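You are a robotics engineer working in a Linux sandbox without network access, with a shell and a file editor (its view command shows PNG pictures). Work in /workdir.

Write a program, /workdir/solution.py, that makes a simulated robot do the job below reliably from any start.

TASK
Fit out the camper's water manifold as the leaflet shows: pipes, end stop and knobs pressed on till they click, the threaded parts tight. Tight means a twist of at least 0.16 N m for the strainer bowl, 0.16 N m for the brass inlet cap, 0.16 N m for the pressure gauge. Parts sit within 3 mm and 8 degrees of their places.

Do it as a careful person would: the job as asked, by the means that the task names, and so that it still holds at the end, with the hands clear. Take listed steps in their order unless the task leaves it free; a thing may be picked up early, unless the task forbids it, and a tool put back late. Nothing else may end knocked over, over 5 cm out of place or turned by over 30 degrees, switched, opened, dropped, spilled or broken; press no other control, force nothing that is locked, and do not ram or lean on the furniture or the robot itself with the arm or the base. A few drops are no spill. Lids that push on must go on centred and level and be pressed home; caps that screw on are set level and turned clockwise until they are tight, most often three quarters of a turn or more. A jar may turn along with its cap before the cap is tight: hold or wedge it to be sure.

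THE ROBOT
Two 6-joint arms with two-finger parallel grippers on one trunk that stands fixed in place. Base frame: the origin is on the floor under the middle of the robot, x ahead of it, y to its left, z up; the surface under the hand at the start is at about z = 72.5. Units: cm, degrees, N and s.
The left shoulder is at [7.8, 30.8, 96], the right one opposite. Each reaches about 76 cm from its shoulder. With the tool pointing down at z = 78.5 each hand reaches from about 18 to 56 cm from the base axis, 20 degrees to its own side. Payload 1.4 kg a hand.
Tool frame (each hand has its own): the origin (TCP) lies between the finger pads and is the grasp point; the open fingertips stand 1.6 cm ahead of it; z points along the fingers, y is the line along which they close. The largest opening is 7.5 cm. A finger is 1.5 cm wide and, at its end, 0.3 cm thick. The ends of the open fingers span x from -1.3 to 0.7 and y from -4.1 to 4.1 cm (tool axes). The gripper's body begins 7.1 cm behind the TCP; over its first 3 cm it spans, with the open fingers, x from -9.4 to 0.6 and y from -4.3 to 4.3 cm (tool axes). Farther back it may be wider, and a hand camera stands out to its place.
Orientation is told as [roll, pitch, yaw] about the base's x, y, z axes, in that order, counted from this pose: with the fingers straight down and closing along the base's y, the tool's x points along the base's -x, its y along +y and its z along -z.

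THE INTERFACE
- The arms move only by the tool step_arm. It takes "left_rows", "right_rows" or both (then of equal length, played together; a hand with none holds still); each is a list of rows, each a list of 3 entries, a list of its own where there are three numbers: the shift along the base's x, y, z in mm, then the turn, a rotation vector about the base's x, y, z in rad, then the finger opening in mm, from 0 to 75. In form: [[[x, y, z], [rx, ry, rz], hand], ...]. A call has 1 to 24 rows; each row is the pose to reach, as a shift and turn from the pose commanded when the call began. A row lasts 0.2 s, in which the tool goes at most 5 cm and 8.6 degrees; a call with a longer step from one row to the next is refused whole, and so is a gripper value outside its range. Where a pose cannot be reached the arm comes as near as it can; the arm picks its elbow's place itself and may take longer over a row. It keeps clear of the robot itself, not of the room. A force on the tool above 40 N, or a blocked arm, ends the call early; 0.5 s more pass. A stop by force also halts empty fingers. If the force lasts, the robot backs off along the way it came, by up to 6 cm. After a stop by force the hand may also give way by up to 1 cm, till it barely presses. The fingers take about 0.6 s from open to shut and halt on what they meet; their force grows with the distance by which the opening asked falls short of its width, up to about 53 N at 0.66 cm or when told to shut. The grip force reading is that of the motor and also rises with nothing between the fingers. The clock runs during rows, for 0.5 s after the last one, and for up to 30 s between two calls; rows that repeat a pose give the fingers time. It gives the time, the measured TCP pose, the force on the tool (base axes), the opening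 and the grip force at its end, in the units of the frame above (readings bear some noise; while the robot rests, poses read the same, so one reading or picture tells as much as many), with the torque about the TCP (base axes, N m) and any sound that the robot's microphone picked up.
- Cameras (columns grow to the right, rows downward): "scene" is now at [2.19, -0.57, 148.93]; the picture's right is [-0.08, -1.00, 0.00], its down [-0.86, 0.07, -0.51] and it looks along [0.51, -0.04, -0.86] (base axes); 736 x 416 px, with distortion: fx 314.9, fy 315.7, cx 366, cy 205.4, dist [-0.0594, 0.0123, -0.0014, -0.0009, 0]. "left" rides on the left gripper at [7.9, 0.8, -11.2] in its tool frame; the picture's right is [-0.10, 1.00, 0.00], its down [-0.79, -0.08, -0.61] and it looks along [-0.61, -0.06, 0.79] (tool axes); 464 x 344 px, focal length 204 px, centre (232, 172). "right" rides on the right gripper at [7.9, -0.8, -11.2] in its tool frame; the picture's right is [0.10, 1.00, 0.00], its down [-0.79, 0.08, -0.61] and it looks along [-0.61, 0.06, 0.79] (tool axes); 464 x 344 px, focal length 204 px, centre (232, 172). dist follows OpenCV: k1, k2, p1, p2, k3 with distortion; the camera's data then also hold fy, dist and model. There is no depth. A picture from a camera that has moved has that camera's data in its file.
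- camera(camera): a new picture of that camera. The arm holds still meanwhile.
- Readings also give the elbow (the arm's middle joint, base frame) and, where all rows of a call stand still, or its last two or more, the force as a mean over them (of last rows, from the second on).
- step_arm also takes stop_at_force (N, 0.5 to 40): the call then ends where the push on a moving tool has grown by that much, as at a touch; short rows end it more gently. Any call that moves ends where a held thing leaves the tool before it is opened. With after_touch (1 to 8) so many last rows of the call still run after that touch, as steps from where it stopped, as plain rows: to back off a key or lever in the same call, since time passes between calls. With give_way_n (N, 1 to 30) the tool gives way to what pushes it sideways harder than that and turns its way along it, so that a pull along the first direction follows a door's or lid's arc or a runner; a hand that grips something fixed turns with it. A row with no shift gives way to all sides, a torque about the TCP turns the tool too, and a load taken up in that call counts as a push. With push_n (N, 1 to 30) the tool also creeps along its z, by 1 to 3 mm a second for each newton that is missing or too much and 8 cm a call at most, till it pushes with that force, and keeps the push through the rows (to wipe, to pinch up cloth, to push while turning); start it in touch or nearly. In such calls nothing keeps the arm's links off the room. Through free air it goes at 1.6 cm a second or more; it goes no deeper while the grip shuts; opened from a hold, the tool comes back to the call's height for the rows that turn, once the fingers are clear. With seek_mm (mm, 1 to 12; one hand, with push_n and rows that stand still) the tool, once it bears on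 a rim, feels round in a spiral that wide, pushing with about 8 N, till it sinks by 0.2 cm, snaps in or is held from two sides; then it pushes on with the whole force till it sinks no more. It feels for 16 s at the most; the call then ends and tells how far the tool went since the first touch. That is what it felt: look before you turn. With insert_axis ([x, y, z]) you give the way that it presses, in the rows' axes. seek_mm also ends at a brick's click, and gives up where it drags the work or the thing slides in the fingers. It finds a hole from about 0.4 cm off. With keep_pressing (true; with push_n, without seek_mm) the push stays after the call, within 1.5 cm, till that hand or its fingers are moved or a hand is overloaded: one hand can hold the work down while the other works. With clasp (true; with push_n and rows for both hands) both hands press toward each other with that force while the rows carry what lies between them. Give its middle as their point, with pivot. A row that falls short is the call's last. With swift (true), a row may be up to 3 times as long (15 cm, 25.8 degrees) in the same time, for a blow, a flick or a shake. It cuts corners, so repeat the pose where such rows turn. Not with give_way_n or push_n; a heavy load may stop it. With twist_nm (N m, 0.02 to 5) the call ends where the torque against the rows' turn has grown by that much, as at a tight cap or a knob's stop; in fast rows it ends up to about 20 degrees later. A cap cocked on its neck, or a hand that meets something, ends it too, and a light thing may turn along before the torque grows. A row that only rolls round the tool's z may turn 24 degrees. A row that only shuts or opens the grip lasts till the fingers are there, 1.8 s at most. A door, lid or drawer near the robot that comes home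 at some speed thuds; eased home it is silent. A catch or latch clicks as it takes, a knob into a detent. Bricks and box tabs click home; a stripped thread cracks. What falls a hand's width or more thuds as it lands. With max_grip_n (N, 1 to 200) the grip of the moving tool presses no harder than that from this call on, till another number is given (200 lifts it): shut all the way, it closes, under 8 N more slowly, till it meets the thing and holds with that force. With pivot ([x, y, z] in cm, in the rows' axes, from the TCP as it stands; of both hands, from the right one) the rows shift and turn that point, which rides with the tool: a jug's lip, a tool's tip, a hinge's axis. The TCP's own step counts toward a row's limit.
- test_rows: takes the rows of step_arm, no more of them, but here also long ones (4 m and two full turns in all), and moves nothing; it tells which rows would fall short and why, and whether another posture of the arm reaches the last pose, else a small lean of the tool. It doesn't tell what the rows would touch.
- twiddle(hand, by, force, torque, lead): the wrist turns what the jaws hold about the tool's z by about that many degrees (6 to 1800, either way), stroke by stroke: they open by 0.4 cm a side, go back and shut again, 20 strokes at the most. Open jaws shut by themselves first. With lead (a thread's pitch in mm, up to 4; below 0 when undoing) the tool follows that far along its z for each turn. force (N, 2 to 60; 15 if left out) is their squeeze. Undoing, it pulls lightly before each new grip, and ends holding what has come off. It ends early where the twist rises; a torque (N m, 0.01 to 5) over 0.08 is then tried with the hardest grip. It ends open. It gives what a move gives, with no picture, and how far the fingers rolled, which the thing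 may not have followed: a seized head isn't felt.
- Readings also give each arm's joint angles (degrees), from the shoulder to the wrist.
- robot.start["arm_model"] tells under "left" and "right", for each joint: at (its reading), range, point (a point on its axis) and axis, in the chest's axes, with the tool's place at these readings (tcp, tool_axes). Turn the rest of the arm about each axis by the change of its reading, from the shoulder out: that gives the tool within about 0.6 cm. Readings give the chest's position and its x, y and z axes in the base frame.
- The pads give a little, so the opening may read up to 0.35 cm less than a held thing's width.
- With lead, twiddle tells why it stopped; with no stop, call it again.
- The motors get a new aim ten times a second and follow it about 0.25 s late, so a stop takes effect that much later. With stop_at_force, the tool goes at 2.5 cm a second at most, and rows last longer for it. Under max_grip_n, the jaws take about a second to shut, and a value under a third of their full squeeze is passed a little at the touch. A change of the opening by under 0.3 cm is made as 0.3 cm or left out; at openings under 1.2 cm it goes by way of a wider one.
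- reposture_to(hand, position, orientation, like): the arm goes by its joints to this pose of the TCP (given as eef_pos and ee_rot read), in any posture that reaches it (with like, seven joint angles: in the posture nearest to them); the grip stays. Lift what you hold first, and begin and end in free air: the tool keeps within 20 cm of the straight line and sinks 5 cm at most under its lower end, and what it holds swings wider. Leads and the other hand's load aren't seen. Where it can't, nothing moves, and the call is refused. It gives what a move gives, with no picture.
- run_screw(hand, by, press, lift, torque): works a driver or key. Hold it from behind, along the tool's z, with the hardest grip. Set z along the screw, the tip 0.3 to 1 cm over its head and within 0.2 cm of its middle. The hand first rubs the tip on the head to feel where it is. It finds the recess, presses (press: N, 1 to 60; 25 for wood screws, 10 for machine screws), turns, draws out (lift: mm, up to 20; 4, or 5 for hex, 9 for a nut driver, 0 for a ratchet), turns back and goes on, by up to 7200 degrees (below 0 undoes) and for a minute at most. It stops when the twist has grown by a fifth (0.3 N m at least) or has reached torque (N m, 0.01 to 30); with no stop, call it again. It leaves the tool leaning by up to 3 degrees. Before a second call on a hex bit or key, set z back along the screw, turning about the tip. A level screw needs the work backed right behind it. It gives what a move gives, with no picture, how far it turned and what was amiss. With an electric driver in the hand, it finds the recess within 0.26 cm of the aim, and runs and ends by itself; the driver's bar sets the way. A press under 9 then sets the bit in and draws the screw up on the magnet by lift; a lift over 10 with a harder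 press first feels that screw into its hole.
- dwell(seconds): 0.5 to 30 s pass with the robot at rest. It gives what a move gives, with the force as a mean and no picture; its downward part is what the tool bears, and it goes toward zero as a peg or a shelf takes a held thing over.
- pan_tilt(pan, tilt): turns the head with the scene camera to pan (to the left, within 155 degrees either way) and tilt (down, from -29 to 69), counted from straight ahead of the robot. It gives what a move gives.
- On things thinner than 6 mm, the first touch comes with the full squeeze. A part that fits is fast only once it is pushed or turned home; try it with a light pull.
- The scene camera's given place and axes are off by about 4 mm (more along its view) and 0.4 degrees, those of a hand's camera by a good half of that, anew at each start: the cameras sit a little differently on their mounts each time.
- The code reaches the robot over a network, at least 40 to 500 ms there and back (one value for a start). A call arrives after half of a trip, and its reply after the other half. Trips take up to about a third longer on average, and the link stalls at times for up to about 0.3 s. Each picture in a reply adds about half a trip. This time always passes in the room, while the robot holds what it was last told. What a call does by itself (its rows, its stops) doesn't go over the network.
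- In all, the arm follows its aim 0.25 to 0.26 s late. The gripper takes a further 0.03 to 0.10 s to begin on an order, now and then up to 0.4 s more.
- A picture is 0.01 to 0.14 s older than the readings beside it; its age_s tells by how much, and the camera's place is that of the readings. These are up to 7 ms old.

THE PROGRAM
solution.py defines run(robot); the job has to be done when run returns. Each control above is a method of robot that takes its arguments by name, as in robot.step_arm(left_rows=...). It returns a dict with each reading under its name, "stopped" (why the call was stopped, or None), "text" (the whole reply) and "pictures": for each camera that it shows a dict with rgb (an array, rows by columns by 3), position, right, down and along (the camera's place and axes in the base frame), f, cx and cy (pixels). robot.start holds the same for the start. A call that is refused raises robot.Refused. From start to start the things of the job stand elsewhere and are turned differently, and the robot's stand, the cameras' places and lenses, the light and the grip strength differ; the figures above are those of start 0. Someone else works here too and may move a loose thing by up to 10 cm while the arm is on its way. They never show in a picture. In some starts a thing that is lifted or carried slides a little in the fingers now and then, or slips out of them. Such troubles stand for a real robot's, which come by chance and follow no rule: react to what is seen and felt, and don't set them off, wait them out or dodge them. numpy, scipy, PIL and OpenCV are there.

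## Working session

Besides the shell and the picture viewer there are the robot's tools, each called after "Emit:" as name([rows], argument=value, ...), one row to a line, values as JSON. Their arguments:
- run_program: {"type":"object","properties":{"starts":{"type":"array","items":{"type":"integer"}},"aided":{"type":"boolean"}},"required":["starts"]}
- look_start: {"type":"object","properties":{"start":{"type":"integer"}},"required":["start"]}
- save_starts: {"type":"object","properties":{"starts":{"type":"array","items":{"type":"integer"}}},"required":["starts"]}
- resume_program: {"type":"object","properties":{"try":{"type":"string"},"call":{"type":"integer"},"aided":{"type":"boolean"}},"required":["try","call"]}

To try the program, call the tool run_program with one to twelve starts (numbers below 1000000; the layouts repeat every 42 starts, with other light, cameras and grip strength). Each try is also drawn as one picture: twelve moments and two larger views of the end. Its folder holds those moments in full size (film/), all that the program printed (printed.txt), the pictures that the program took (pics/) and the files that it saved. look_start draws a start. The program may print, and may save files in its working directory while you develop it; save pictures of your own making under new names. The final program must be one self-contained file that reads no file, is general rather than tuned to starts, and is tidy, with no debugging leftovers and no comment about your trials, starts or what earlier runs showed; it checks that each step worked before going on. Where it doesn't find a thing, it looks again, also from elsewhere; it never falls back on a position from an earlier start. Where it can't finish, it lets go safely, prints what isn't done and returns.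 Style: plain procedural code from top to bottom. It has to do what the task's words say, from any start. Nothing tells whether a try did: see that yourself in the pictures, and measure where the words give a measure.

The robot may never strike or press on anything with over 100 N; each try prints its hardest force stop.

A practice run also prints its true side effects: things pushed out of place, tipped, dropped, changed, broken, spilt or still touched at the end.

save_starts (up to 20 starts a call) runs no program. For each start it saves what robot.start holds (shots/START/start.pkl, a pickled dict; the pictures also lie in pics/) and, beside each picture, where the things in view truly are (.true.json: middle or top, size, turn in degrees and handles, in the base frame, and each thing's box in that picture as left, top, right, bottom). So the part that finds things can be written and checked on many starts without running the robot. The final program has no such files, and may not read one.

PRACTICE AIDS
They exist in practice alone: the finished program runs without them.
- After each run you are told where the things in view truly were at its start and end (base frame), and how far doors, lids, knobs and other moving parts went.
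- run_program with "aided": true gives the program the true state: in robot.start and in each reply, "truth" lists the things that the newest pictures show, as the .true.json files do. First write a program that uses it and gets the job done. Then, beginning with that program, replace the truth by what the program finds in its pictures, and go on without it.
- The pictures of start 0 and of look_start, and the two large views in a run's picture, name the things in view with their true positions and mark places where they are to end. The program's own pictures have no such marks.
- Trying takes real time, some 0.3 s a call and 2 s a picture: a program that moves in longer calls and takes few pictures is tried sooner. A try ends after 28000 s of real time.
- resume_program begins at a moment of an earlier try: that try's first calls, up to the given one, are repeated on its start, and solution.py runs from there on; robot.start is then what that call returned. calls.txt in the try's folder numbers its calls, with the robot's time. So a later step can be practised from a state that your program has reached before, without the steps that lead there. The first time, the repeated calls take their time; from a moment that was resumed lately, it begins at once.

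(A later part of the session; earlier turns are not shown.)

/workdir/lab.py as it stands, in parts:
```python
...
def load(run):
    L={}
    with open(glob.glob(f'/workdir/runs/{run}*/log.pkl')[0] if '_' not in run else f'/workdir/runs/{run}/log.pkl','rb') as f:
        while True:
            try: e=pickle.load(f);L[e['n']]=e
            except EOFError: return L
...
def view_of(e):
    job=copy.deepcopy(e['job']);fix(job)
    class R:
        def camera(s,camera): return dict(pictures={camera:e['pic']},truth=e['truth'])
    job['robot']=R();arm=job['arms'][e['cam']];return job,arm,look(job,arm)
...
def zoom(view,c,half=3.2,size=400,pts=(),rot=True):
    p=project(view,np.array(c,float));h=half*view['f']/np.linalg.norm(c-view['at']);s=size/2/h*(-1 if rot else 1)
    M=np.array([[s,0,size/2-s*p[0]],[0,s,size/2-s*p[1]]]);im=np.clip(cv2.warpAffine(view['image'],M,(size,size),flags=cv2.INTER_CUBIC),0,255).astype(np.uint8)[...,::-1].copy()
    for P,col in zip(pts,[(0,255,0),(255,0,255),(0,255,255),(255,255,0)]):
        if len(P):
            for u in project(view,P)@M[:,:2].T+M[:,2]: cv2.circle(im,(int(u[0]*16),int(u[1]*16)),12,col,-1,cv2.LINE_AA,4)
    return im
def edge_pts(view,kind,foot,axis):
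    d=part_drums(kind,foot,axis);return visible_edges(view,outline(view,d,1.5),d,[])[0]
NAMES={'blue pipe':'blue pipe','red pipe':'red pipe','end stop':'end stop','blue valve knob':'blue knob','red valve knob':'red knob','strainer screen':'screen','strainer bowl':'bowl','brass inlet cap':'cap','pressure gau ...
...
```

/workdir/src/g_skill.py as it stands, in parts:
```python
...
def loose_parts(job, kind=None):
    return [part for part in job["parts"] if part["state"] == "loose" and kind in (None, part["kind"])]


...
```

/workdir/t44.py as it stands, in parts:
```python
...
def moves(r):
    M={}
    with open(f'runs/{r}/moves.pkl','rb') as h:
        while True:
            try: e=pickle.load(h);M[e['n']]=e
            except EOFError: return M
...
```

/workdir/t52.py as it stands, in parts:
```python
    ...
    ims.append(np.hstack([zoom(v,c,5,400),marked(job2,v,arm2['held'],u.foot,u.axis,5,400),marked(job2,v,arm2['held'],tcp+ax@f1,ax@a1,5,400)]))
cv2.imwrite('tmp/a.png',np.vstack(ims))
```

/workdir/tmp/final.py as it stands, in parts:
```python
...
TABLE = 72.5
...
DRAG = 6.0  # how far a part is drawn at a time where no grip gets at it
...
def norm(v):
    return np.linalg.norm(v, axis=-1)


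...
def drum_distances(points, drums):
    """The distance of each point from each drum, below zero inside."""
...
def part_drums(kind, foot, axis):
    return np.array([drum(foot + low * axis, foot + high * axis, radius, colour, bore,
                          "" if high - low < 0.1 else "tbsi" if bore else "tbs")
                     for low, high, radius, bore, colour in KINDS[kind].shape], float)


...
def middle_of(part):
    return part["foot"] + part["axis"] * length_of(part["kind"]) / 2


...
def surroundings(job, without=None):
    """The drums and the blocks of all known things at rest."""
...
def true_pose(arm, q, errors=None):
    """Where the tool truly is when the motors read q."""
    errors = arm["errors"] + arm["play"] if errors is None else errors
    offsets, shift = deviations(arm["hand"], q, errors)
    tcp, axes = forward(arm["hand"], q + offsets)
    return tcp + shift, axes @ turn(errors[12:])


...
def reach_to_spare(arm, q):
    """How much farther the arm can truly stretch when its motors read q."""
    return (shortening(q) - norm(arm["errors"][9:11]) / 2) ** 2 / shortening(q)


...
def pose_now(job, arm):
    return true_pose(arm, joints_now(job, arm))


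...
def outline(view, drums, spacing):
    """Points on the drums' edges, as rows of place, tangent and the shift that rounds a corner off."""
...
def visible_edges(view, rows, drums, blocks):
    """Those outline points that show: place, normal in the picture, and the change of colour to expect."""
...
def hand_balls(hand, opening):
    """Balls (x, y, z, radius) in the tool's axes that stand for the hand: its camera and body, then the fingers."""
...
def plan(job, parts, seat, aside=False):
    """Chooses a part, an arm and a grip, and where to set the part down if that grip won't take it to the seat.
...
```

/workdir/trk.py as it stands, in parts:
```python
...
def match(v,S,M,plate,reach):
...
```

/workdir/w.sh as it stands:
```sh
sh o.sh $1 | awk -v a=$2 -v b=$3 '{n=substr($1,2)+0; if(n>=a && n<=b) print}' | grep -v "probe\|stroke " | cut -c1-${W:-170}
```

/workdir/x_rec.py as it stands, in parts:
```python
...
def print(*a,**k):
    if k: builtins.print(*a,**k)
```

View /workdir/runs/038_start1032/film.png

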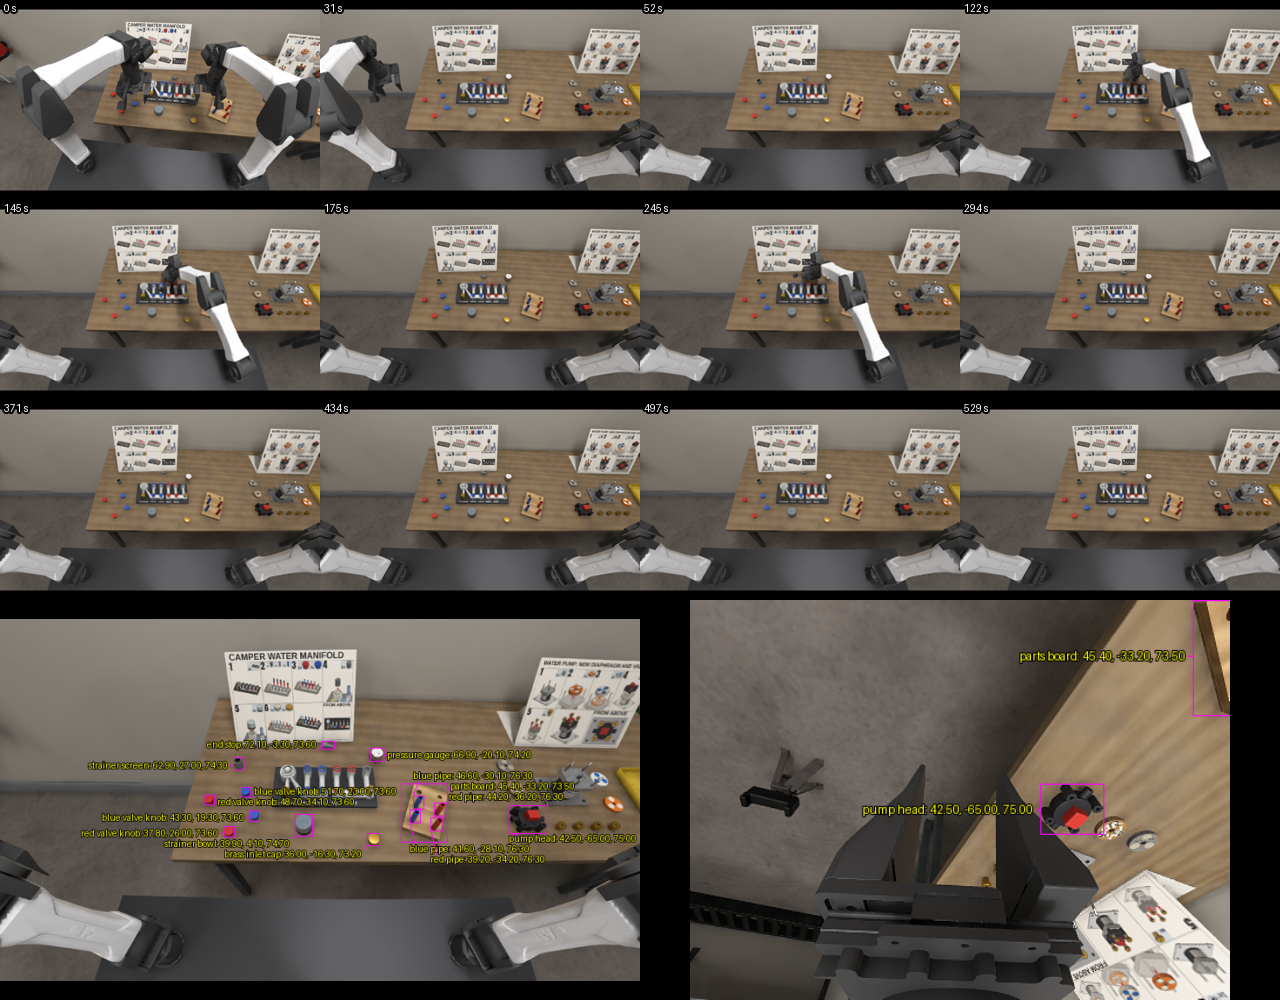

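```bash
cd /workdir && cat > t53.py <<'E'
import glob,re,sys
R=[]
for f in sorted(sum([glob.glob(f'runs/{r}_start*/out.txt') for r in sys.argv[1:]],[])):
    r=f.split('/')[1];cur=None
    for l in open(f):
        m=re.match(r"\[(\d+)\] PLAN \('(.*?)'.*?\) (\w+) phi (\S+) y (\S+) pad (\S+) pick (\S+) total (\S+) from \[(.*?)\]",l)
        if m: plan=m;cur=None
        elif ' DRAG ' in l: print(r,l.strip())
        elif re.match(r'\[\d+\] low ',l) and cur is None:
            dip=re.search(r'\] (\S+) \| err',l);tilt=re.search(r'tilt (\d+)',l)
            cur=[float(plan[7]),r[:4]+r[9:],'L%d'%(int(r[9:])%42),plan[1],plan[2],plan[3][0],'phi'+plan[4],'y'+plan[5],'pad'+plan[6],' '.join(plan[9].split()),'dip',dip and dip[1],'t',tilt and tilt[1],'?'];R.append(cur)
        elif cur and cur[-1]=='?':
            if ' load ' in l: cur[-1]='ok'
            elif 'SETBACK' in l: cur[-1]='FAIL '+l.split('SETBACK')[1].strip()[4:30]
for c in sorted(R):
    if c[0]>8 or c[-1]!='ok' or c[7] not in('y0.0','y-0.0'): print(*c)
print(len(R))
E
python t53.py 023 024 025 026 027 028 029 031 035 037 038
```

```text
025_start33 [492] DRAG 0.43 [-5.8   1.55  0.  ] right [ 0.77 -0.02 -0.64]
025_start33 [506] DRAG 0.34 [-5.8   1.55  0.  ] right [ 0.77 -0.02 -0.64]
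025_start33 [520] DRAG -0.11 [-5.8   1.55  0.  ] left [ 0.  0. -1.]
025_start33 [524] DRAG -0.02 [-5.8   1.55  0.  ] right [ 0.77 -0.01 -0.64]
025_start33 [525] DRAG -0.02 [-5.8   1.55  0.  ] right [ 0.77 -0.01 -0.64]
025_start33 [526] DRAG -0.02 [-5.8   1.55  0.  ] right [ 0.77 -0.01 -0.64]
025_start33 [527] DRAG -0.02 [-5.8   1.55  0.  ] right [ 0.77 -0.01 -0.64]
025_start33 [528] DRAG -0.02 [-5.8   1.55  0.  ] right [ 0.77 -0.01 -0.64]
026_start33 [21] DRAG 0.49 [-5.8   1.55  0.  ] right [ 0.77 -0.02 -0.64]
026_start33 [38] DRAG 0.77 [-5.8   1.55  0.  ] right [ 0.77 -0.02 -0.64]
027_start33 [72] DRAG 0.2 [-0.98  0.17 -0.  ] right [ 0.82 -0.14 -0.56] [ 0.55 -0.1   0.83]
028_start33 [638] DRAG 0.01 [-0.98  0.17 -0.  ] right [ 0.82 -0.14 -0.56] [ 0.55 -0.1   0.83]
031_start46 [39] DRAG 0.75 [-0.34  0.94 -0.  ] left [ 0.3  -0.84 -0.45] [ 0.77 -0.06  0.63]
031_start60 [37] DRAG 0.0 [-1. -0. -0.] right [ 0.89  0.   -0.45] [0.45 0.   0.89]
031_start75 [653] DRAG 0.29 [-0.98  0.17 -0.  ] right [ 0.88 -0.15 -0.45] [ 0.45 -0.08  0.89]
035_start1041 [645] DRAG 0.28 [-0.98  0.17 -0.  ] right [ 0.88 -0.15 -0.45] [ 0.45 -0.08  0.89]
035_start1041 [662] DRAG 0.0 [-0.94  0.34 -0.  ] right [ 0.63 -0.23 -0.74] [ 0.7  -0.25  0.67]
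035_start422 [677] DRAG 1.0 [-0.98 -0.17 -0.  ] right [ 0.12  0.02 -0.99] [-0.98 -0.17 -0.12]
037_start1022 [481] DRAG 0.05 [-1. -0. -0.] right [ 0.89  0.   -0.45] [0.45 0.   0.89]
038_start1032 [74] DRAG 1.37 [-0.87 -0.5  -0.  ] right [ 0.77  0.45 -0.45] [0.39 0.23 0.89]
038_start1032 [82] DRAG 1.52 [-0.98 -0.17 -0.  ] right [ 0.74  0.13 -0.66] [0.65 0.11 0.75]
038_start1032 [86] DRAG 1.35 [-0.87 -0.5  -0.  ] right [ 0.72  0.41 -0.56] [-0.7   0.41 -0.59]
038_start1032 [87] DRAG 1.35 [-0.87 -0.5  -0.  ] right [ 0.72  0.41 -0.56] [-0.7   0.41 -0.59]
038_start1032 [88] DRAG 1.35 [-0.87 -0.5  -0.  ] right [ 0.72  0.41 -0.56] [-0.7   0.41 -0.59]
038_start1032 [89] DRAG 1.35 [-0.87 -0.5  -0.  ] right [ 0.72  0.41 -0.56] [-0.7   0.41 -0.59]
0.12 025_19 L19 77 red knob r phi16 y0.0 pad0.0 33.56 13.8 dip 0.0 t 0 FAIL 
0.14 025_33 L33 414 gauge r phi8 y0.0 pad0.0 43.86 -40.49 dip 0.0 t 0 FAIL 
0.14 025_9 L9 170 blue knob l phi8 y0.0 pad0.0 45.91 49.16 dip None t None FAIL 
0.15 025_19 L19 331 bowl l phi16 y0.0 pad0.0 53.96 28.66 dip 0.0 t 0 FAIL 
0.17 025_12 L12 85 red knob l phi8 y0.0 pad0.0 56.79 36.49 dip 0.0 t 0 FAIL 
0.17 028_16 L16 303 blue knob l phi12 y0.0 pad0.0 45.5 23.84 dip 0.0 t 0 FAIL fingers did not get hold o
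0.18 025_12 L12 309 bowl l phi16 y0.0 pad0.0 58.8 44.7 dip 0.0 t 0 FAIL 
0.18 025_21 L21 124 blue knob l phi4 y0.0 pad0.0 36.72 23.15 dip 0.0 t 0 FAIL 
0.19 025_19 L19 398 gauge r phi8 y0.0 pad0.0 34.11 -24.7 dip 0.0 t 0 FAIL 
0.19 029_63 L21 226 red knob l phi12 y0.0 pad0.0 40.72 30.03 dip 0.0 t 0 FAIL fingers did not get hold o
0.2 025_19 L19 170 blue knob l phi12 y0.0 pad0.0 42.7 26.59 dip 0.0 t 0 FAIL 
0.22 025_9 L9 264 bowl l phi20 y0.0 pad0.0 58.41 39.92 dip None t None FAIL 
0.23 025_12 L12 178 blue knob l phi0 y0.0 pad0.0 33.34 20.68 dip 0.0 t 0 FAIL 
0.23 025_21 L21 345 gauge r phi4 y0.0 pad0.0 37.77 -0.97 dip 0.0 t 0 FAIL 
0.23 025_9 L9 95 red knob l phi16 y0.0 pad0.0 41.22 39.17 dip 0.0 t 0 FAIL 
0.24 025_21 L21 73 red knob l phi16 y0.0 pad0.0 50.57 39.92 dip 0.0 t 0 FAIL 
0.31 025_12 L12 227 screen l phi4 y0.0 pad0.25 37.52 5.64 dip 0.0 t 0 FAIL 
0.38 025_9 L9 307 gauge r phi20 y0.0 pad0.0 49.69 -23.85 dip 0.0 t 0 FAIL 
0.43 025_33 L33 193 blue knob l phi24 y0.0 pad0.0 55.14 21.67 dip None t None FAIL 
0.44 025_33 L33 347 bowl l phi28 y0.0 pad0.0 53.06 29.07 dip None t None FAIL 
0.47 025_21 L21 203 screen l phi8 y0.0 pad0.26 29.39 27.53 dip 0.0 t 0 FAIL 
0.49 025_9 L9 223 screen l phi16 y0.0 pad0.29 41.31 15.16 dip None t None FAIL 
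0.5 031_36 L36 336 screen l phi16 y0.0 pad0.29 28.31 19.3 dip 0.0 t 0 FAIL hand does not get down to 
0.63 025_19 L19 235 screen l phi20 y0.0 pad0.31 58.17 36.53 dip 0.0 t 0 FAIL 
0.66 025_21 L21 251 bowl l phi32 y0.0 pad0.0 64.21 10.69 dip 0.0 t 0 FAIL 
0.67 025_33 L33 97 red knob l phi36 y0.0 pad0.0 45.1 25.22 dip None t None FAIL 
0.75 025_19 L19 22 blue pipe r phi36 y0.0 pad0.0 45.87 -26.24 dip 0.0 t 0 FAIL 
0.76 025_21 L21 22 blue pipe r phi36 y0.0 pad0.0 42.7 -24.38 dip 0.0 t 0 FAIL 
0.8 037_1022 L14 453 gauge r phi36 y0.0 pad0.0 65.2 -27.99 dip 0.0 t 0 FAIL right arm was stopped: sto
0.88 025_33 L33 21 blue pipe r phi40 y0.0 pad0.0 52.14 -25.33 dip 0.0 t 0 FAIL 
0.92 025_33 L33 252 screen l phi28 y0.0 pad0.36 61.5 35.25 dip None t None FAIL 
1.34 025_9 L9 353 cap l phi0 y0.0 pad0.9 37.87 6.03 dip 0.0 t 0 FAIL 
1.35 025_9 L9 21 blue pipe l phi32 y0.0 pad0.0 49.54 -11.14 dip 0.0 t 0 FAIL 
1.36 025_12 L12 22 blue pipe l phi36 y0.0 pad0.0 50.75 -14.66 dip 0.0 t 0 FAIL 
1.93 025_19 L19 495 cap l phi16 y0.0 pad1.04 35.95 -13.85 dip 0.0 t 0 FAIL 
2.24 025_21 L21 399 cap l phi20 y0.0 pad1.11 34.69 -17.12 dip 0.0 t 0 FAIL 
2.29 038_1021 L13 74 blue pipe l phi52 y0.0 pad0.0 48.81 -22.49 dip 0.0 t 0 FAIL hand does not get down to 
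2.69 028_16 L16 648 cap r phi28 y0.0 pad1.3 61.68 -42.92 dip 0.0 t 0 FAIL right arm was stopped: sto
3.33 025_21 L21 281 bowl l phi-56 y0.0 pad0.0 57.13 23.3 dip 0.0 t 110 FAIL hand does not get down to 
3.34 035_422 L2 658 cap l phi28 y0.0 pad1.3 42.11 -12.09 dip 0.0 t 0 FAIL left arm was stopped: stop
3.87 038_1019 L11 649 cap l phi36 y0.0 pad1.52 33.7 -25.26 dip 0.0 t 0 FAIL fingers did not get hold o
4.53 035_1035 L27 23 end stop r phi90 y-0.96 pad3.74 46.4 -22.52 dip 0.0 t 81 ok
4.55 023_27 L27 22 end stop r phi90 y-0.96 pad3.74 45.91 -23.22 dip 0.0 t 81 ok
4.75 029_62 L20 22 end stop r phi-180 y-1.0 pad2.9 52.42 -27.21 dip 0.0 t 81 ok
4.96 031_63 L21 31 end stop r phi-45 y-0.92 pad4.49 60.4 -27.9 dip 0.0 t 81 FAIL fingers did not get hold o
5.03 038_1028 L20 22 end stop r phi90 y-0.96 pad3.74 52.92 -28.25 dip 0.0 t 81 ok
5.44 028_33 L33 21 end stop r phi90 y-0.96 pad3.74 63.42 -29.8 dip 0.0 t 81 ok
5.47 027_33 L33 21 end stop r phi90 y-0.96 pad3.74 63.42 -29.8 dip 0.0 t 81 ok
5.86 029_71 L29 30 end stop r phi-48 y0.25 pad3.58 62.41 -1.64 dip 0.0 t 81 ok
6.06 031_75 L33 22 end stop r phi90 y-0.96 pad3.74 63.14 -30.3 dip 0.0 t 81 ok
6.21 035_1041 L33 22 end stop r phi90 y-0.96 pad3.74 63.4 -30.56 dip 0.0 t 81 FAIL right arm was stopped: sto
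6.57 031_43 L1 21 end stop r phi90 y0.96 pad3.74 66.96 -11.91 dip 0.0 t 81 ok
6.71 035_1016 L8 22 end stop r phi120 y0.48 pad5.44 65.47 -19.12 dip 0.0 t 81 ok
6.77 028_16 L16 21 end stop r phi-180 y1.0 pad2.9 71.13 -32.63 dip 0.08 t 81 ok
6.8 028_13 L13 27 end stop r phi0 y0.96 pad3.74 71.51 -19.86 dip 0.0 t 81 ok
6.97 023_37 L37 21 end stop r phi90 y0.96 pad3.74 70.91 -41.74 dip 0.0 t 81 ok
7.07 031_58 L16 21 end stop r phi-180 y1.0 pad2.9 71.12 -31.22 dip 0.06 t 81 ok
7.47 037_1013 L5 30 end stop r phi-60 y0.25 pad3.92 62.62 -4.66 dip 0.11 t 81 ok
7.53 031_36 L36 22 end stop r phi-45 y-0.92 pad4.49 47.62 -15.06 dip 0.0 t 81 ok
7.53 037_36 L36 22 end stop r phi-45 y-0.92 pad4.49 47.61 -15.06 dip 0.0 t 81 ok
7.92 037_1045 L37 21 end stop r phi90 y0.96 pad3.74 70.68 -42.08 dip 0.0 t 81 ok
8.15 031_60 L18 50 end stop r phi90 y0.96 pad3.74 72.2 -26.4 dip 0.0 t 81 ok
8.5 038_1021 L13 25 end stop r phi-48 y0.48 pad5.17 71.07 -19.54 dip 0.09 t 81 ok
8.56 035_422 L2 784 cap l phi-128 y0.0 pad2.02 55.03 26.07 dip 0.07 t 180 ok
8.62 037_422 L2 522 gauge r phi48 y-0.48 pad3.5 68.81 -10.16 dip 0.1 t 0 ok
8.68 025_21 L21 458 cap l phi-128 y0.0 pad2.02 33.21 -10.8 dip 0.1 t 180 ok
8.8 035_1010 L2 511 gauge r phi56 y0.0 pad0.59 69.56 -9.69 dip 0.0 t 0 ok
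8.82 037_1010 L2 491 gauge r phi56 y0.0 pad0.59 69.56 -9.69 dip 0.0 t 0 ok
8.96 037_36 L36 635 cap r phi52 y0.0 pad2.02 72.99 -16.38 dip 0.0 t 0 ok
9.0 031_39 L39 21 end stop r phi120 y0.0 pad2.25 61.77 -3.44 dip 0.0 t 81 ok
9.23 028_33 L33 651 cap r phi52 y0.0 pad2.02 73.64 -31.42 dip 0.0 t 0 ok
9.3 031_36 L36 625 cap r phi52 y0.0 pad2.02 73.52 -15.82 dip 0.0 t 0 ok
9.37 023_22 L22 21 end stop l phi112 y0.0 pad2.45 60.73 -1.11 dip 0.33 t 81 ok
10.41 029_76 L34 21 end stop l phi90 y-0.96 pad3.74 67.45 9.44 dip 0.0 t 81 ok
10.46 025_19 L19 109 red knob l phi-132 y0.0 pad4.84 26.54 -10.13 dip 0.07 t 180 ok
10.52 035_1016 L8 337 screen l phi60 y0.0 pad2.25 67.4 1.91 dip 0.0 t 0 ok
10.56 025_21 L21 145 blue knob l phi-132 y0.0 pad4.84 55.63 30.87 dip 0.08 t 180 ok
10.8 031_75 L33 663 cap r phi52 y0.0 pad2.02 72.19 -31.19 dip 0.0 t 0 ok
11.03 037_1030 L22 23 end stop l phi112 y0.0 pad2.45 61.98 -0.91 dip 0.41 t 81 ok
11.37 035_1034 L26 22 end stop r phi-36 y0.0 pad3.89 70.75 -38.77 dip 0.03 t 81 ok
11.56 028_18 L18 24 end stop r phi90 y0.96 pad3.74 75.06 -24.35 dip 0.0 t 81 ok
11.71 035_1012 L4 23 end stop r phi-24 y0.48 pad4.63 71.12 -2.82 dip 0.0 t 81 ok
12.7 028_11 L11 38 end stop l phi108 y0.0 pad2.53 63.59 4.16 dip 0.37 t 81 ok
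12.94 031_46 L4 51 end stop l phi-64 y0.0 pad2.35 68.83 4.62 dip 0.49 t 81 ok
13.36 029_66 L24 21 end stop r phi-84 y0.0 pad2.68 67.83 -6.67 dip 0.46 t 81 ok
13.71 031_118 L34 27 end stop l phi90 y-0.96 pad3.74 66.63 10.28 dip 0.0 t 81 ok
17.3 038_1032 L24 50 end stop r phi-88 y0.0 pad2.7 68.91 -5.22 dip 0.6 t 81 FAIL fingers did not get hold o
17.6 038_1019 L11 42 end stop l phi108 y0.0 pad6.46 63.82 2.68 dip 0.5 t 81 ok
18.23 031_46 L4 22 end stop r phi-24 y-0.48 pad6.39 70.13 -3.6 dip 0.53 t 81 FAIL fingers did not get hold o
19.77 038_1032 L24 25 end stop r phi-72 y0.48 pad9.0 67.37 -6.18 dip 0.53 t 81 FAIL fingers did not get hold o
21.4 031_60 L18 21 end stop r phi108 y0.48 pad9.0 74.86 -25.94 dip 0.54 t 81 FAIL fingers did not get hold o
22.62 038_1019 L11 25 end stop r phi120 y0.48 pad8.46 64.04 0.08 dip 0.55 t 81 FAIL fingers did not get hold o
22.82 028_11 L11 22 end stop r phi120 y0.48 pad8.46 63.98 1.62 dip 0.55 t 81 FAIL fingers did not get hold o
1170
```

```bash
cd /workdir && cat > t54.py <<'E'
from lab import *
import re
def moves(r):
    M={}
    with open(f'runs/{r}/moves.pkl','rb') as h:
        while True:
            try: e=pickle.load(h);M[e['n']]=e
            except EOFError: return M
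ims=[]
for a in sys.argv[1:]:
    r,n=a.split(':');n=int(n);r=r.replace('_','_start');L=load(r);M=moves(r)
    job,arm,v=view_of(L[n]);p=min([p for p in loose_parts(job) if 'seen' in p],key=lambda p:norm(p['foot']-v['tool'][0]));h=arm['hand'];print(a,p['kind'],'z',v['tool'][1][:,2],'y',v['tool'][1][:,1],'mid',middle_of(p))
    D=part_drums(p['kind'],p['seen'][0],p['axis'])
    ims.append(zoom(v,middle_of(p),5,340,[edge_pts(v,p['kind'],p['seen'][0],p['axis'])]))
    for k in range(n-4,n+7):
        if k in M:
            job['reply']=M[k]['r'];t,ax=pose_now(job,arm);B=hand_balls(h,job['reply'][h+'_width']);P=t+B[:,:3]@ax.T;g=drum_distances(P,D).min(1)-B[:,3]
            T=[x['centre'] for x in M[k]['r'].get('truth',[]) if NAMES.get(x['name'])==p['kind']]
            print(' ',k,'tcp',t,'aim-',10*(t-true_pose(arm,M[k]['aim'])[0]),'w',job['reply'][h+'_width'],'gap',round(g[B[:,1]>0].min(),2),round(g[B[:,1]<0].min(),2),'tab',round((P[:,2]-B[:,3]).min()-TABLE,2),'spare',round(reach_to_spare(arm,M[k]['aim']),1),T[:1])
ims+=[0*ims[0]]*(-len(ims)%4)
cv2.imwrite('tmp/a.png',np.vstack([np.hstack(ims[i:i+4]) for i in range(0,len(ims),4)]))
E
OMP_NUM_THREADS=1 python t54.py 038_1032:33 038_1032:57 038_1019:32 038_1019:50; grep -h "\] low " runs/0[23][15789]*/out.txt | sed -E 's/.*low (.*) ax \[.*\] ([0-9.]+) by.*/\2 \1/' | sort -n | head -14 | tr '\n' ';'
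```

```text
038_1032:33 end stop z [ 0.62  0.2  -0.76] y [0.41 0.75 0.53] mid [66.44 -4.64 73.51]
  29 tcp [64.74 -4.76 78.64] aim- [0.59 0.33 4.13] w 4.51 gap 3.75 2.28 tab 3.4 spare 3.2 [[66.6, -4.6, 73.5]]
  30 tcp [65.37 -4.14 76.99] aim- [3.52 0.37 9.54] w 4.51 gap 2.57 0.59 tab 1.74 spare 2.7 [[66.6, -4.6, 73.5]]
  31 tcp [65.37 -3.91 75.85] aim- [2.51 0.77 3.33] w 4.51 gap 1.79 0.29 tab 0.61 spare 2.5 [[66.6, -4.6, 73.5]]
  32 tcp [65.11 -3.96 75.55] aim- [-0.09  0.28  0.33] w 4.51 gap 1.45 0.61 tab 0.32 spare 2.5 [[66.6, -4.6, 73.5]]
  34 tcp [65.48 -4.01 75.47] aim- [ 2.53 -0.29  1.92] w 4.51 gap 1.52 0.42 tab 0.23 spare 2.5 [[66.7, -4.6, 73.5]]
  35 tcp [65.47 -3.97 75.45] aim- [2.45 0.11 1.71] w 4.51 gap 1.52 0.43 tab 0.22 spare 2.5 [[66.7, -4.6, 73.5]]
  36 tcp [65.25 -3.93 75.42] aim- [0.24 0.51 1.48] w 4.51 gap 1.44 0.53 tab 0.2 spare 2.5 [[66.7, -4.6, 73.5]]
  37 tcp [65.27 -3.85 75.38] aim- [0.46 1.4  6.39] w 4.51 gap 1.49 0.48 tab 0.15 spare 2.4 [[66.7, -4.6, 73.5]]
  38 tcp [65.41 -3.35 75.82] aim- [ 1.84  6.39 10.76] w 0.0 gap 0.07 -0.07 tab 1.8 spare 2.4 [[68.1, -3.7, 73.6]]
  39 tcp [65.44 -3.5  75.66] aim- [2.22 4.89 9.18] w 4.54 gap 2.01 0.04 tab 0.41 spare 2.4 [[68.6, -3.5, 73.6]]
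038_1032:57 end stop z [ 0.54  0.27 -0.8 ] y [0.79 0.18 0.59] mid [68.33 -3.49 73.52]
  54 tcp [66.45 -3.12 78.69] aim- [ 0.3  -0.21  6.23] w 4.03 gap 3.96 2.32 tab 3.59 spare 1.6 [[68.6, -3.5, 73.6]]
  55 tcp [67.27 -2.98 76.39] aim- [ 0.97 -0.53  4.88] w 4.03 gap 2.1 0.46 tab 1.29 spare 0.8 [[68.6, -3.5, 73.6]]
  56 tcp [67.5  -2.81 75.59] aim- [1.01 0.61 1.89] w 4.03 gap 1.63 0.25 tab 0.48 spare 0.6 [[70.3, -3.2, 73.6]]
  58 tcp [67.64 -2.85 75.3 ] aim- [2.75 0.11 0.94] w 4.03 gap 1.54 0.26 tab 0.19 spare 0.6 [[70.3, -3.2, 73.6]]
  59 tcp [67.47 -2.95 75.46] aim- [ 1.04 -0.88  2.5 ] w 4.03 gap 1.49 0.38 tab 0.36 spare 0.6 [[70.3, -3.2, 73.6]]
  60 tcp [67.42 -2.85 75.31] aim- [0.57 0.13 1.  ] w 4.03 gap 1.35 0.47 tab 0.22 spare 0.6 [[70.3, -3.2, 73.6]]
  61 tcp [67.54 -2.69 75.23] aim- [1.78 1.71 6.22] w 4.03 gap 1.44 0.35 tab 0.13 spare 0.6 [[70.3, -3.2, 73.6]]
  62 tcp [67.65 -2.59 75.29] aim- [2.9  2.71 6.77] w 0.0 gap -0.41 -0.66 tab 1.38 spare 0.6 [[72.1, -3.3, 73.6]]
  63 tcp [67.64 -2.66 75.23] aim- [2.78 2.   6.18] w 4.01 gap 1.53 0.24 tab 0.12 spare 0.6 [[72.1, -3.3, 73.6]]
038_1019:32 end stop z [ 0.63  0.18 -0.75] y [0.53 0.61 0.59] mid [65.83 -0.3  73.59]
  29 tcp [65.92 -1.87 79.2 ] aim- [ 1.86  0.3  10.08] w 4.49 gap 4.44 2.58 tab 3.87 spare 1.4 [[65.6, 0.7, 73.5]]
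  30 tcp [66.4  -1.34 76.96] aim- [ 1.62 -0.34  9.27] w 4.49 gap 2.51 0.67 tab 1.63 spare 0.7 [[65.6, 0.7, 73.5]]
  31 tcp [66.47 -1.18 75.83] aim- [ 0.76 -0.54  3.1 ] w 4.49 gap 1.64 0.48 tab 0.51 spare 0.5 [[65.5, 0.8, 73.5]]
  33 tcp [66.7 -1.1 75.9] aim- [ 2.19 -0.45  6.6 ] w 4.49 gap 1.85 0.25 tab 0.58 spare 0.4 [[65.6, 0.8, 73.5]]
  34 tcp [66.57 -0.95 75.51] aim- [0.79 1.05 2.71] w 4.49 gap 1.59 0.37 tab 0.19 spare 0.4 [[65.6, 0.8, 73.5]]
  35 tcp [66.64 -1.   75.42] aim- [1.57 0.54 1.81] w 4.49 gap 1.53 0.4 tab 0.1 spare 0.4 [[65.6, 0.8, 73.5]]
  36 tcp [66.84 -0.91 75.38] aim- [3.54 1.41 6.89] w 4.49 gap 1.68 0.25 tab 0.05 spare 0.4 [[65.6, 0.8, 73.5]]
  37 tcp [66.64 -1.01 75.17] aim- [1.57 0.43 4.71] w 0.03 gap -0.51 -0.66 tab 1.17 spare 0.4 [[65.2, 4.3, 73.6]]
  38 tcp [66.8  -0.88 75.39] aim- [3.16 1.71 6.97] w 4.49 gap 1.68 0.24 tab 0.06 spare 0.4 [[65.2, 4.3, 73.6]]
038_1019:50 end stop z [ 0.59 -0.38 -0.72] y [-0.21  0.78 -0.58] mid [65.44  3.32 73.52]
  47 tcp [66.06  5.51 78.35] aim- [3.13 2.18 2.39] w 3.99 gap 2.09 3.4 tab 3.2 spare 2.4 [[65.2, 4.3, 73.6]]
  48 tcp [66.14  4.57 76.64] aim- [1.93 0.2  6.91] w 3.99 gap 0.5 2.15 tab 1.49 spare 2.0 [[65.2, 4.3, 73.6]]
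  49 tcp [66.06  4.28 75.3 ] aim- [ 0.54 -0.48 -1.41] w 3.99 gap 0.47 1.29 tab 0.15 spare 1.9 [[65.2, 4.3, 73.6]]
  51 tcp [65.97  4.43 75.31] aim- [-0.63  0.    0.23] w 3.99 gap 0.61 1.17 tab 0.16 spare 1.9 [[65.2, 4.3, 73.6]]
  52 tcp [66.2   4.34 75.26] aim- [ 1.61 -0.85  4.68] w 3.99 gap 0.5 1.26 tab 0.1 spare 1.9 [[65.2, 4.3, 73.6]]
  53 tcp [66.16  4.32 75.24] aim- [ 1.2  -1.04  4.49] w 2.11 gap -0.43 0.31 tab 0.64 spare 1.9 [[65.3, 4.1, 73.6]]
  54 tcp [65.32  4.76 76.16] aim- [ -7.21   3.36 -16.32] w 2.11 gap 0.34 0.74 tab 1.55 spare 2.0 [[64.3, 4.5, 74.4]]
  55 tcp [58.66 25.5  81.57] aim- [-0.54 -2.9  -7.92] w 2.11 gap 23.14 21.54 tab 7.09 spare 6.9 [[57.9, 25.1, 79.7]]
  56 tcp [42.33 39.99 76.76] aim- [ 3.52 -1.36  4.24] w 2.11 gap 31.95 38.05 tab 2.55 spare 16.5 [[41.7, 39.8, 74.5]]
0.0 blue knob;0.0 end stop;0.0 end stop;0.0 end stop;0.0 end stop;0.0 red knob;0.01 end stop;0.11 end stop;0.13 cap;0.14 end stop;0.15 end stop;0.18 end stop;0.19 red knob;0.21 end stop;
```

View /workdir/tmp/a.png

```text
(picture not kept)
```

```bash
cd /workdir && cat > t55.py <<'E'
from lab import *
import re
ims=[]
for f in sorted(glob.glob('runs/02[89]*/out.txt')+glob.glob('runs/03[1578]*/out.txt')):
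    r=f.split('/')[1];lines=open(f).read().split('\n')
    for i,l in enumerate(lines):
        m=re.match(r'\[(\d+)\] low (.*?) ax \[.*?\] (\S+) by',l)
        if m and float(m[3])<.22:
            n=int(m[1]);job,arm,v=view_of(load(r)[n]);p=min([p for p in loose_parts(job,m[2]) if 'seen' in p],key=lambda p:norm(p['foot']-v['tool'][0]))
            others,blocks=surroundings(job,p);d=part_drums(p['kind'],p['seen'][0],p['axis']);P=visible_edges(v,outline(v,d,1),np.vstack([d,others]),blocks)[0]
            nxt=[x for x in lines[i+1:i+9] if ' load ' in x or 'SETBACK' in x][:1]
            print(r,n,m[2],m[3],'shown',len(P),[x[:40] for x in nxt]);ims.append(zoom(v,middle_of(p),4,230,[P]))
ims+=[0*ims[0]]*(-len(ims)%6)
cv2.imwrite('tmp/a.png',np.vstack([np.hstack(ims[i:i+6]) for i in range(0,len(ims),6)]))
E
OMP_NUM_THREADS=1 python t55.py; sh w.sh 038_start1023 270 312 | cut -c1-170; echo;  sh w.sh 038_start1021 72 100 | cut -c1-170; echo; sh w.sh 038_start1019 648 680 | cut -c1-170
```

```text
028_start11 46 end stop 0.0 shown 0 ['[54] load end stop ax [ 0.49 -0.87  0.11']
028_start12 35 end stop 0.21 shown 58 ['[42] load end stop ax [ 0.5  -0.86  0.12']
028_start16 310 blue knob 0.0 shown 222 ['[314] SETBACK the fingers did not get ho']
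029_start62 36 end stop 0.11 shown 189 ['[44] load end stop ax [-0.99  0.01  0.13']
029_start63 233 red knob 0.0 shown 218 ['[236] SETBACK the fingers did not get ho']
029_start76 31 end stop 0.0 shown 0 ['[38] load end stop ax [-0.47 -0.88  0.1 ']
031_start118 34 end stop 0.0 shown 0 ['[41] load end stop ax [-0.85 -0.52  0.04']
031_start39 31 end stop 0.0 shown 0 ['[38] load end stop ax [ 0.5  -0.85  0.19']
037_start1027 29 end stop 0.18 shown 183 ['[36] load end stop ax [0.3 4.2] 0.63 sli']
037_start36 35 end stop 0.14 shown 109 ['[42] load end stop ax [-0.47 -0.85  0.22']
038_start1014 29 end stop 0.15 shown 199 ['[35] load end stop ax [0.   0.99 0.13] 0']
038_start1019 659 cap 0.13 shown 276 ['[663] SETBACK the fingers did not get ho']
038_start1032 57 end stop 0.01 shown 217 ['[63] SETBACK the fingers did not get hol']
[272] sight blue knob ax [0.3 -0.3] 0.77 0.97 False margin 0.32 | err [3.9 4.8 0.2] tilt 0 72.5
[276] low blue knob ax [-0.2 -0.6] 0.89 by [0.12 0.02 0.69] 0.0 | err [4. 4.7 0.9] tilt 0 72.5
[282] load blue knob ax [0.3 -0.4] 0.55 slid [0.12 -0.03 -0.32] | err [2.8 3.2 0.9] tilt 0 79.7
[284] load blue knob ax [-0.32 0.44 0.84] 0.52 slid [-11.35 1.03 -10.41] MULTI | err [5.5 0.6 10.5] tilt 0 78.7
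[285] SETBACK the left arm did not get where it was sent
[288] settle [-19.69 16.26 -6.52] 1 -0.21
[289] settle [-21.06 10.95 -6.24] 1 -0.21
[290] settle [-12.18 7.14 -5.97] 1 -0.21
[291] load blue knob ax [2.4 -1.9] 0.68 slid [1.46 -0.98 11.94] MULTI | err [7. 3.5 -2.9] tilt 32 72.0
[296] PLAN ('blue knob', -3.8, 0.8) left phi 8 y 0.0 pad 0.0 pick 0.2 total 0.66 from [33.13 24.17] to None
[298] settle [22.39 -8.95 -16.34] 0.04 41.34
[299] settle [22.39 -8.85 -16.23] 1 41.34
[301] sight blue knob ax [0.3 0.3] 0.8 0.97 False margin 0.31 | err [5.8 4.7 0.4] tilt 0 72.5
[305] low blue knob ax [-0.4 0.3] 0.91 by [-0.08 -1.15 1.04] 0.0 | err [5.6 3.5 1.5] tilt 0 72.5
[312] load blue knob ax [-0. -0.1] 0.5 slid [0.39 -0.07 -0.5] | err [2.5 4. 0.5] tilt 1 79.7

[74] SITS end stop ax [-2.2 0.4] 0.84 [0.46 -0.42 -0.26] | err [-1.8 6.1 -0.4] tilt 0 76.1
[74] PLAN ('blue pipe', 4.0, 5.5) left phi 52 y 0.0 pad 0.0 pick 2.29 total 9.09 from [48.81 -22.49] to None
[80] sight blue pipe ax [0.1 0.5] 0.65 0.75 False margin 0.3 | err [0.7 3.4 3.1] tilt 0 73.1
[84] low blue pipe ax [0. 0.6] 0.98 by [-0.19 -1.32 -0.49] 0.0 | err [0.5 2.1 2.6] tilt 0 73.1
[86] settle [-1.9 2.5 -8.45] 0.19 -41.64
[87] settle [-3.67 0.7 -7.57] 0.19 -41.64
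[87] SETBACK the hand does not get down to the blue pipe
[91] PLAN ('blue pipe', 4.0, 5.5) right phi 60 y 0.0 pad 0.0 pick 1.76 total 10.57 from [48.81 -22.49] to None
[95] sight blue pipe ax [0.3 0.2] 0.72 0.67 True margin 0.32 | err [-2.3 5.7 0.2] tilt 0 73.1
[99] low blue pipe ax [0.3 0.2] 0.99 by [-1. -0.21 0.14] 0.0 | err [-3.3 5.4 0.3] tilt 0 73.1

[649] SITS gauge ax [-0. 2.1] 0.64 [0.35 -1.35 0.81] | err [3. -10.2 0.2] tilt 0 77.4
[649] PLAN ('cap', -4.2, 11.8) left phi 36 y 0.0 pad 1.52 pick 3.87 total 5.85 from [33.7 -25.26] to None
[655] sight cap ax [0.7 0.6] 0.81 0.69 False margin 0.18 | err [3.6 -9.1 1.8] tilt 0 72.5
[659] low cap ax [1.1 -0.] 0.13 by [-2.44 3.8 4.4] 0.0 | err [8.2 -86.4 6.2] tilt 0 72.5
[662] grasp 0.0 3.24
[663] SETBACK the fingers did not get hold of the cap
[667] PLAN ('cap', -4.2, 11.8) left phi 20 y 0.0 pad 1.11 pick 2.44 total 3.15 from [33.21 -17.13] to None
[671] sight cap ax [0.5 0.8] 0.8 0.91 False margin 0.19 | err [3.5 -9.8 1.5] tilt 0 72.5
[675] low cap ax [0.4 1.3] 0.76 by [0.14 0.18 0.79] 0.0 | err [3.6 -9.6 2.2] tilt 0 72.5
```

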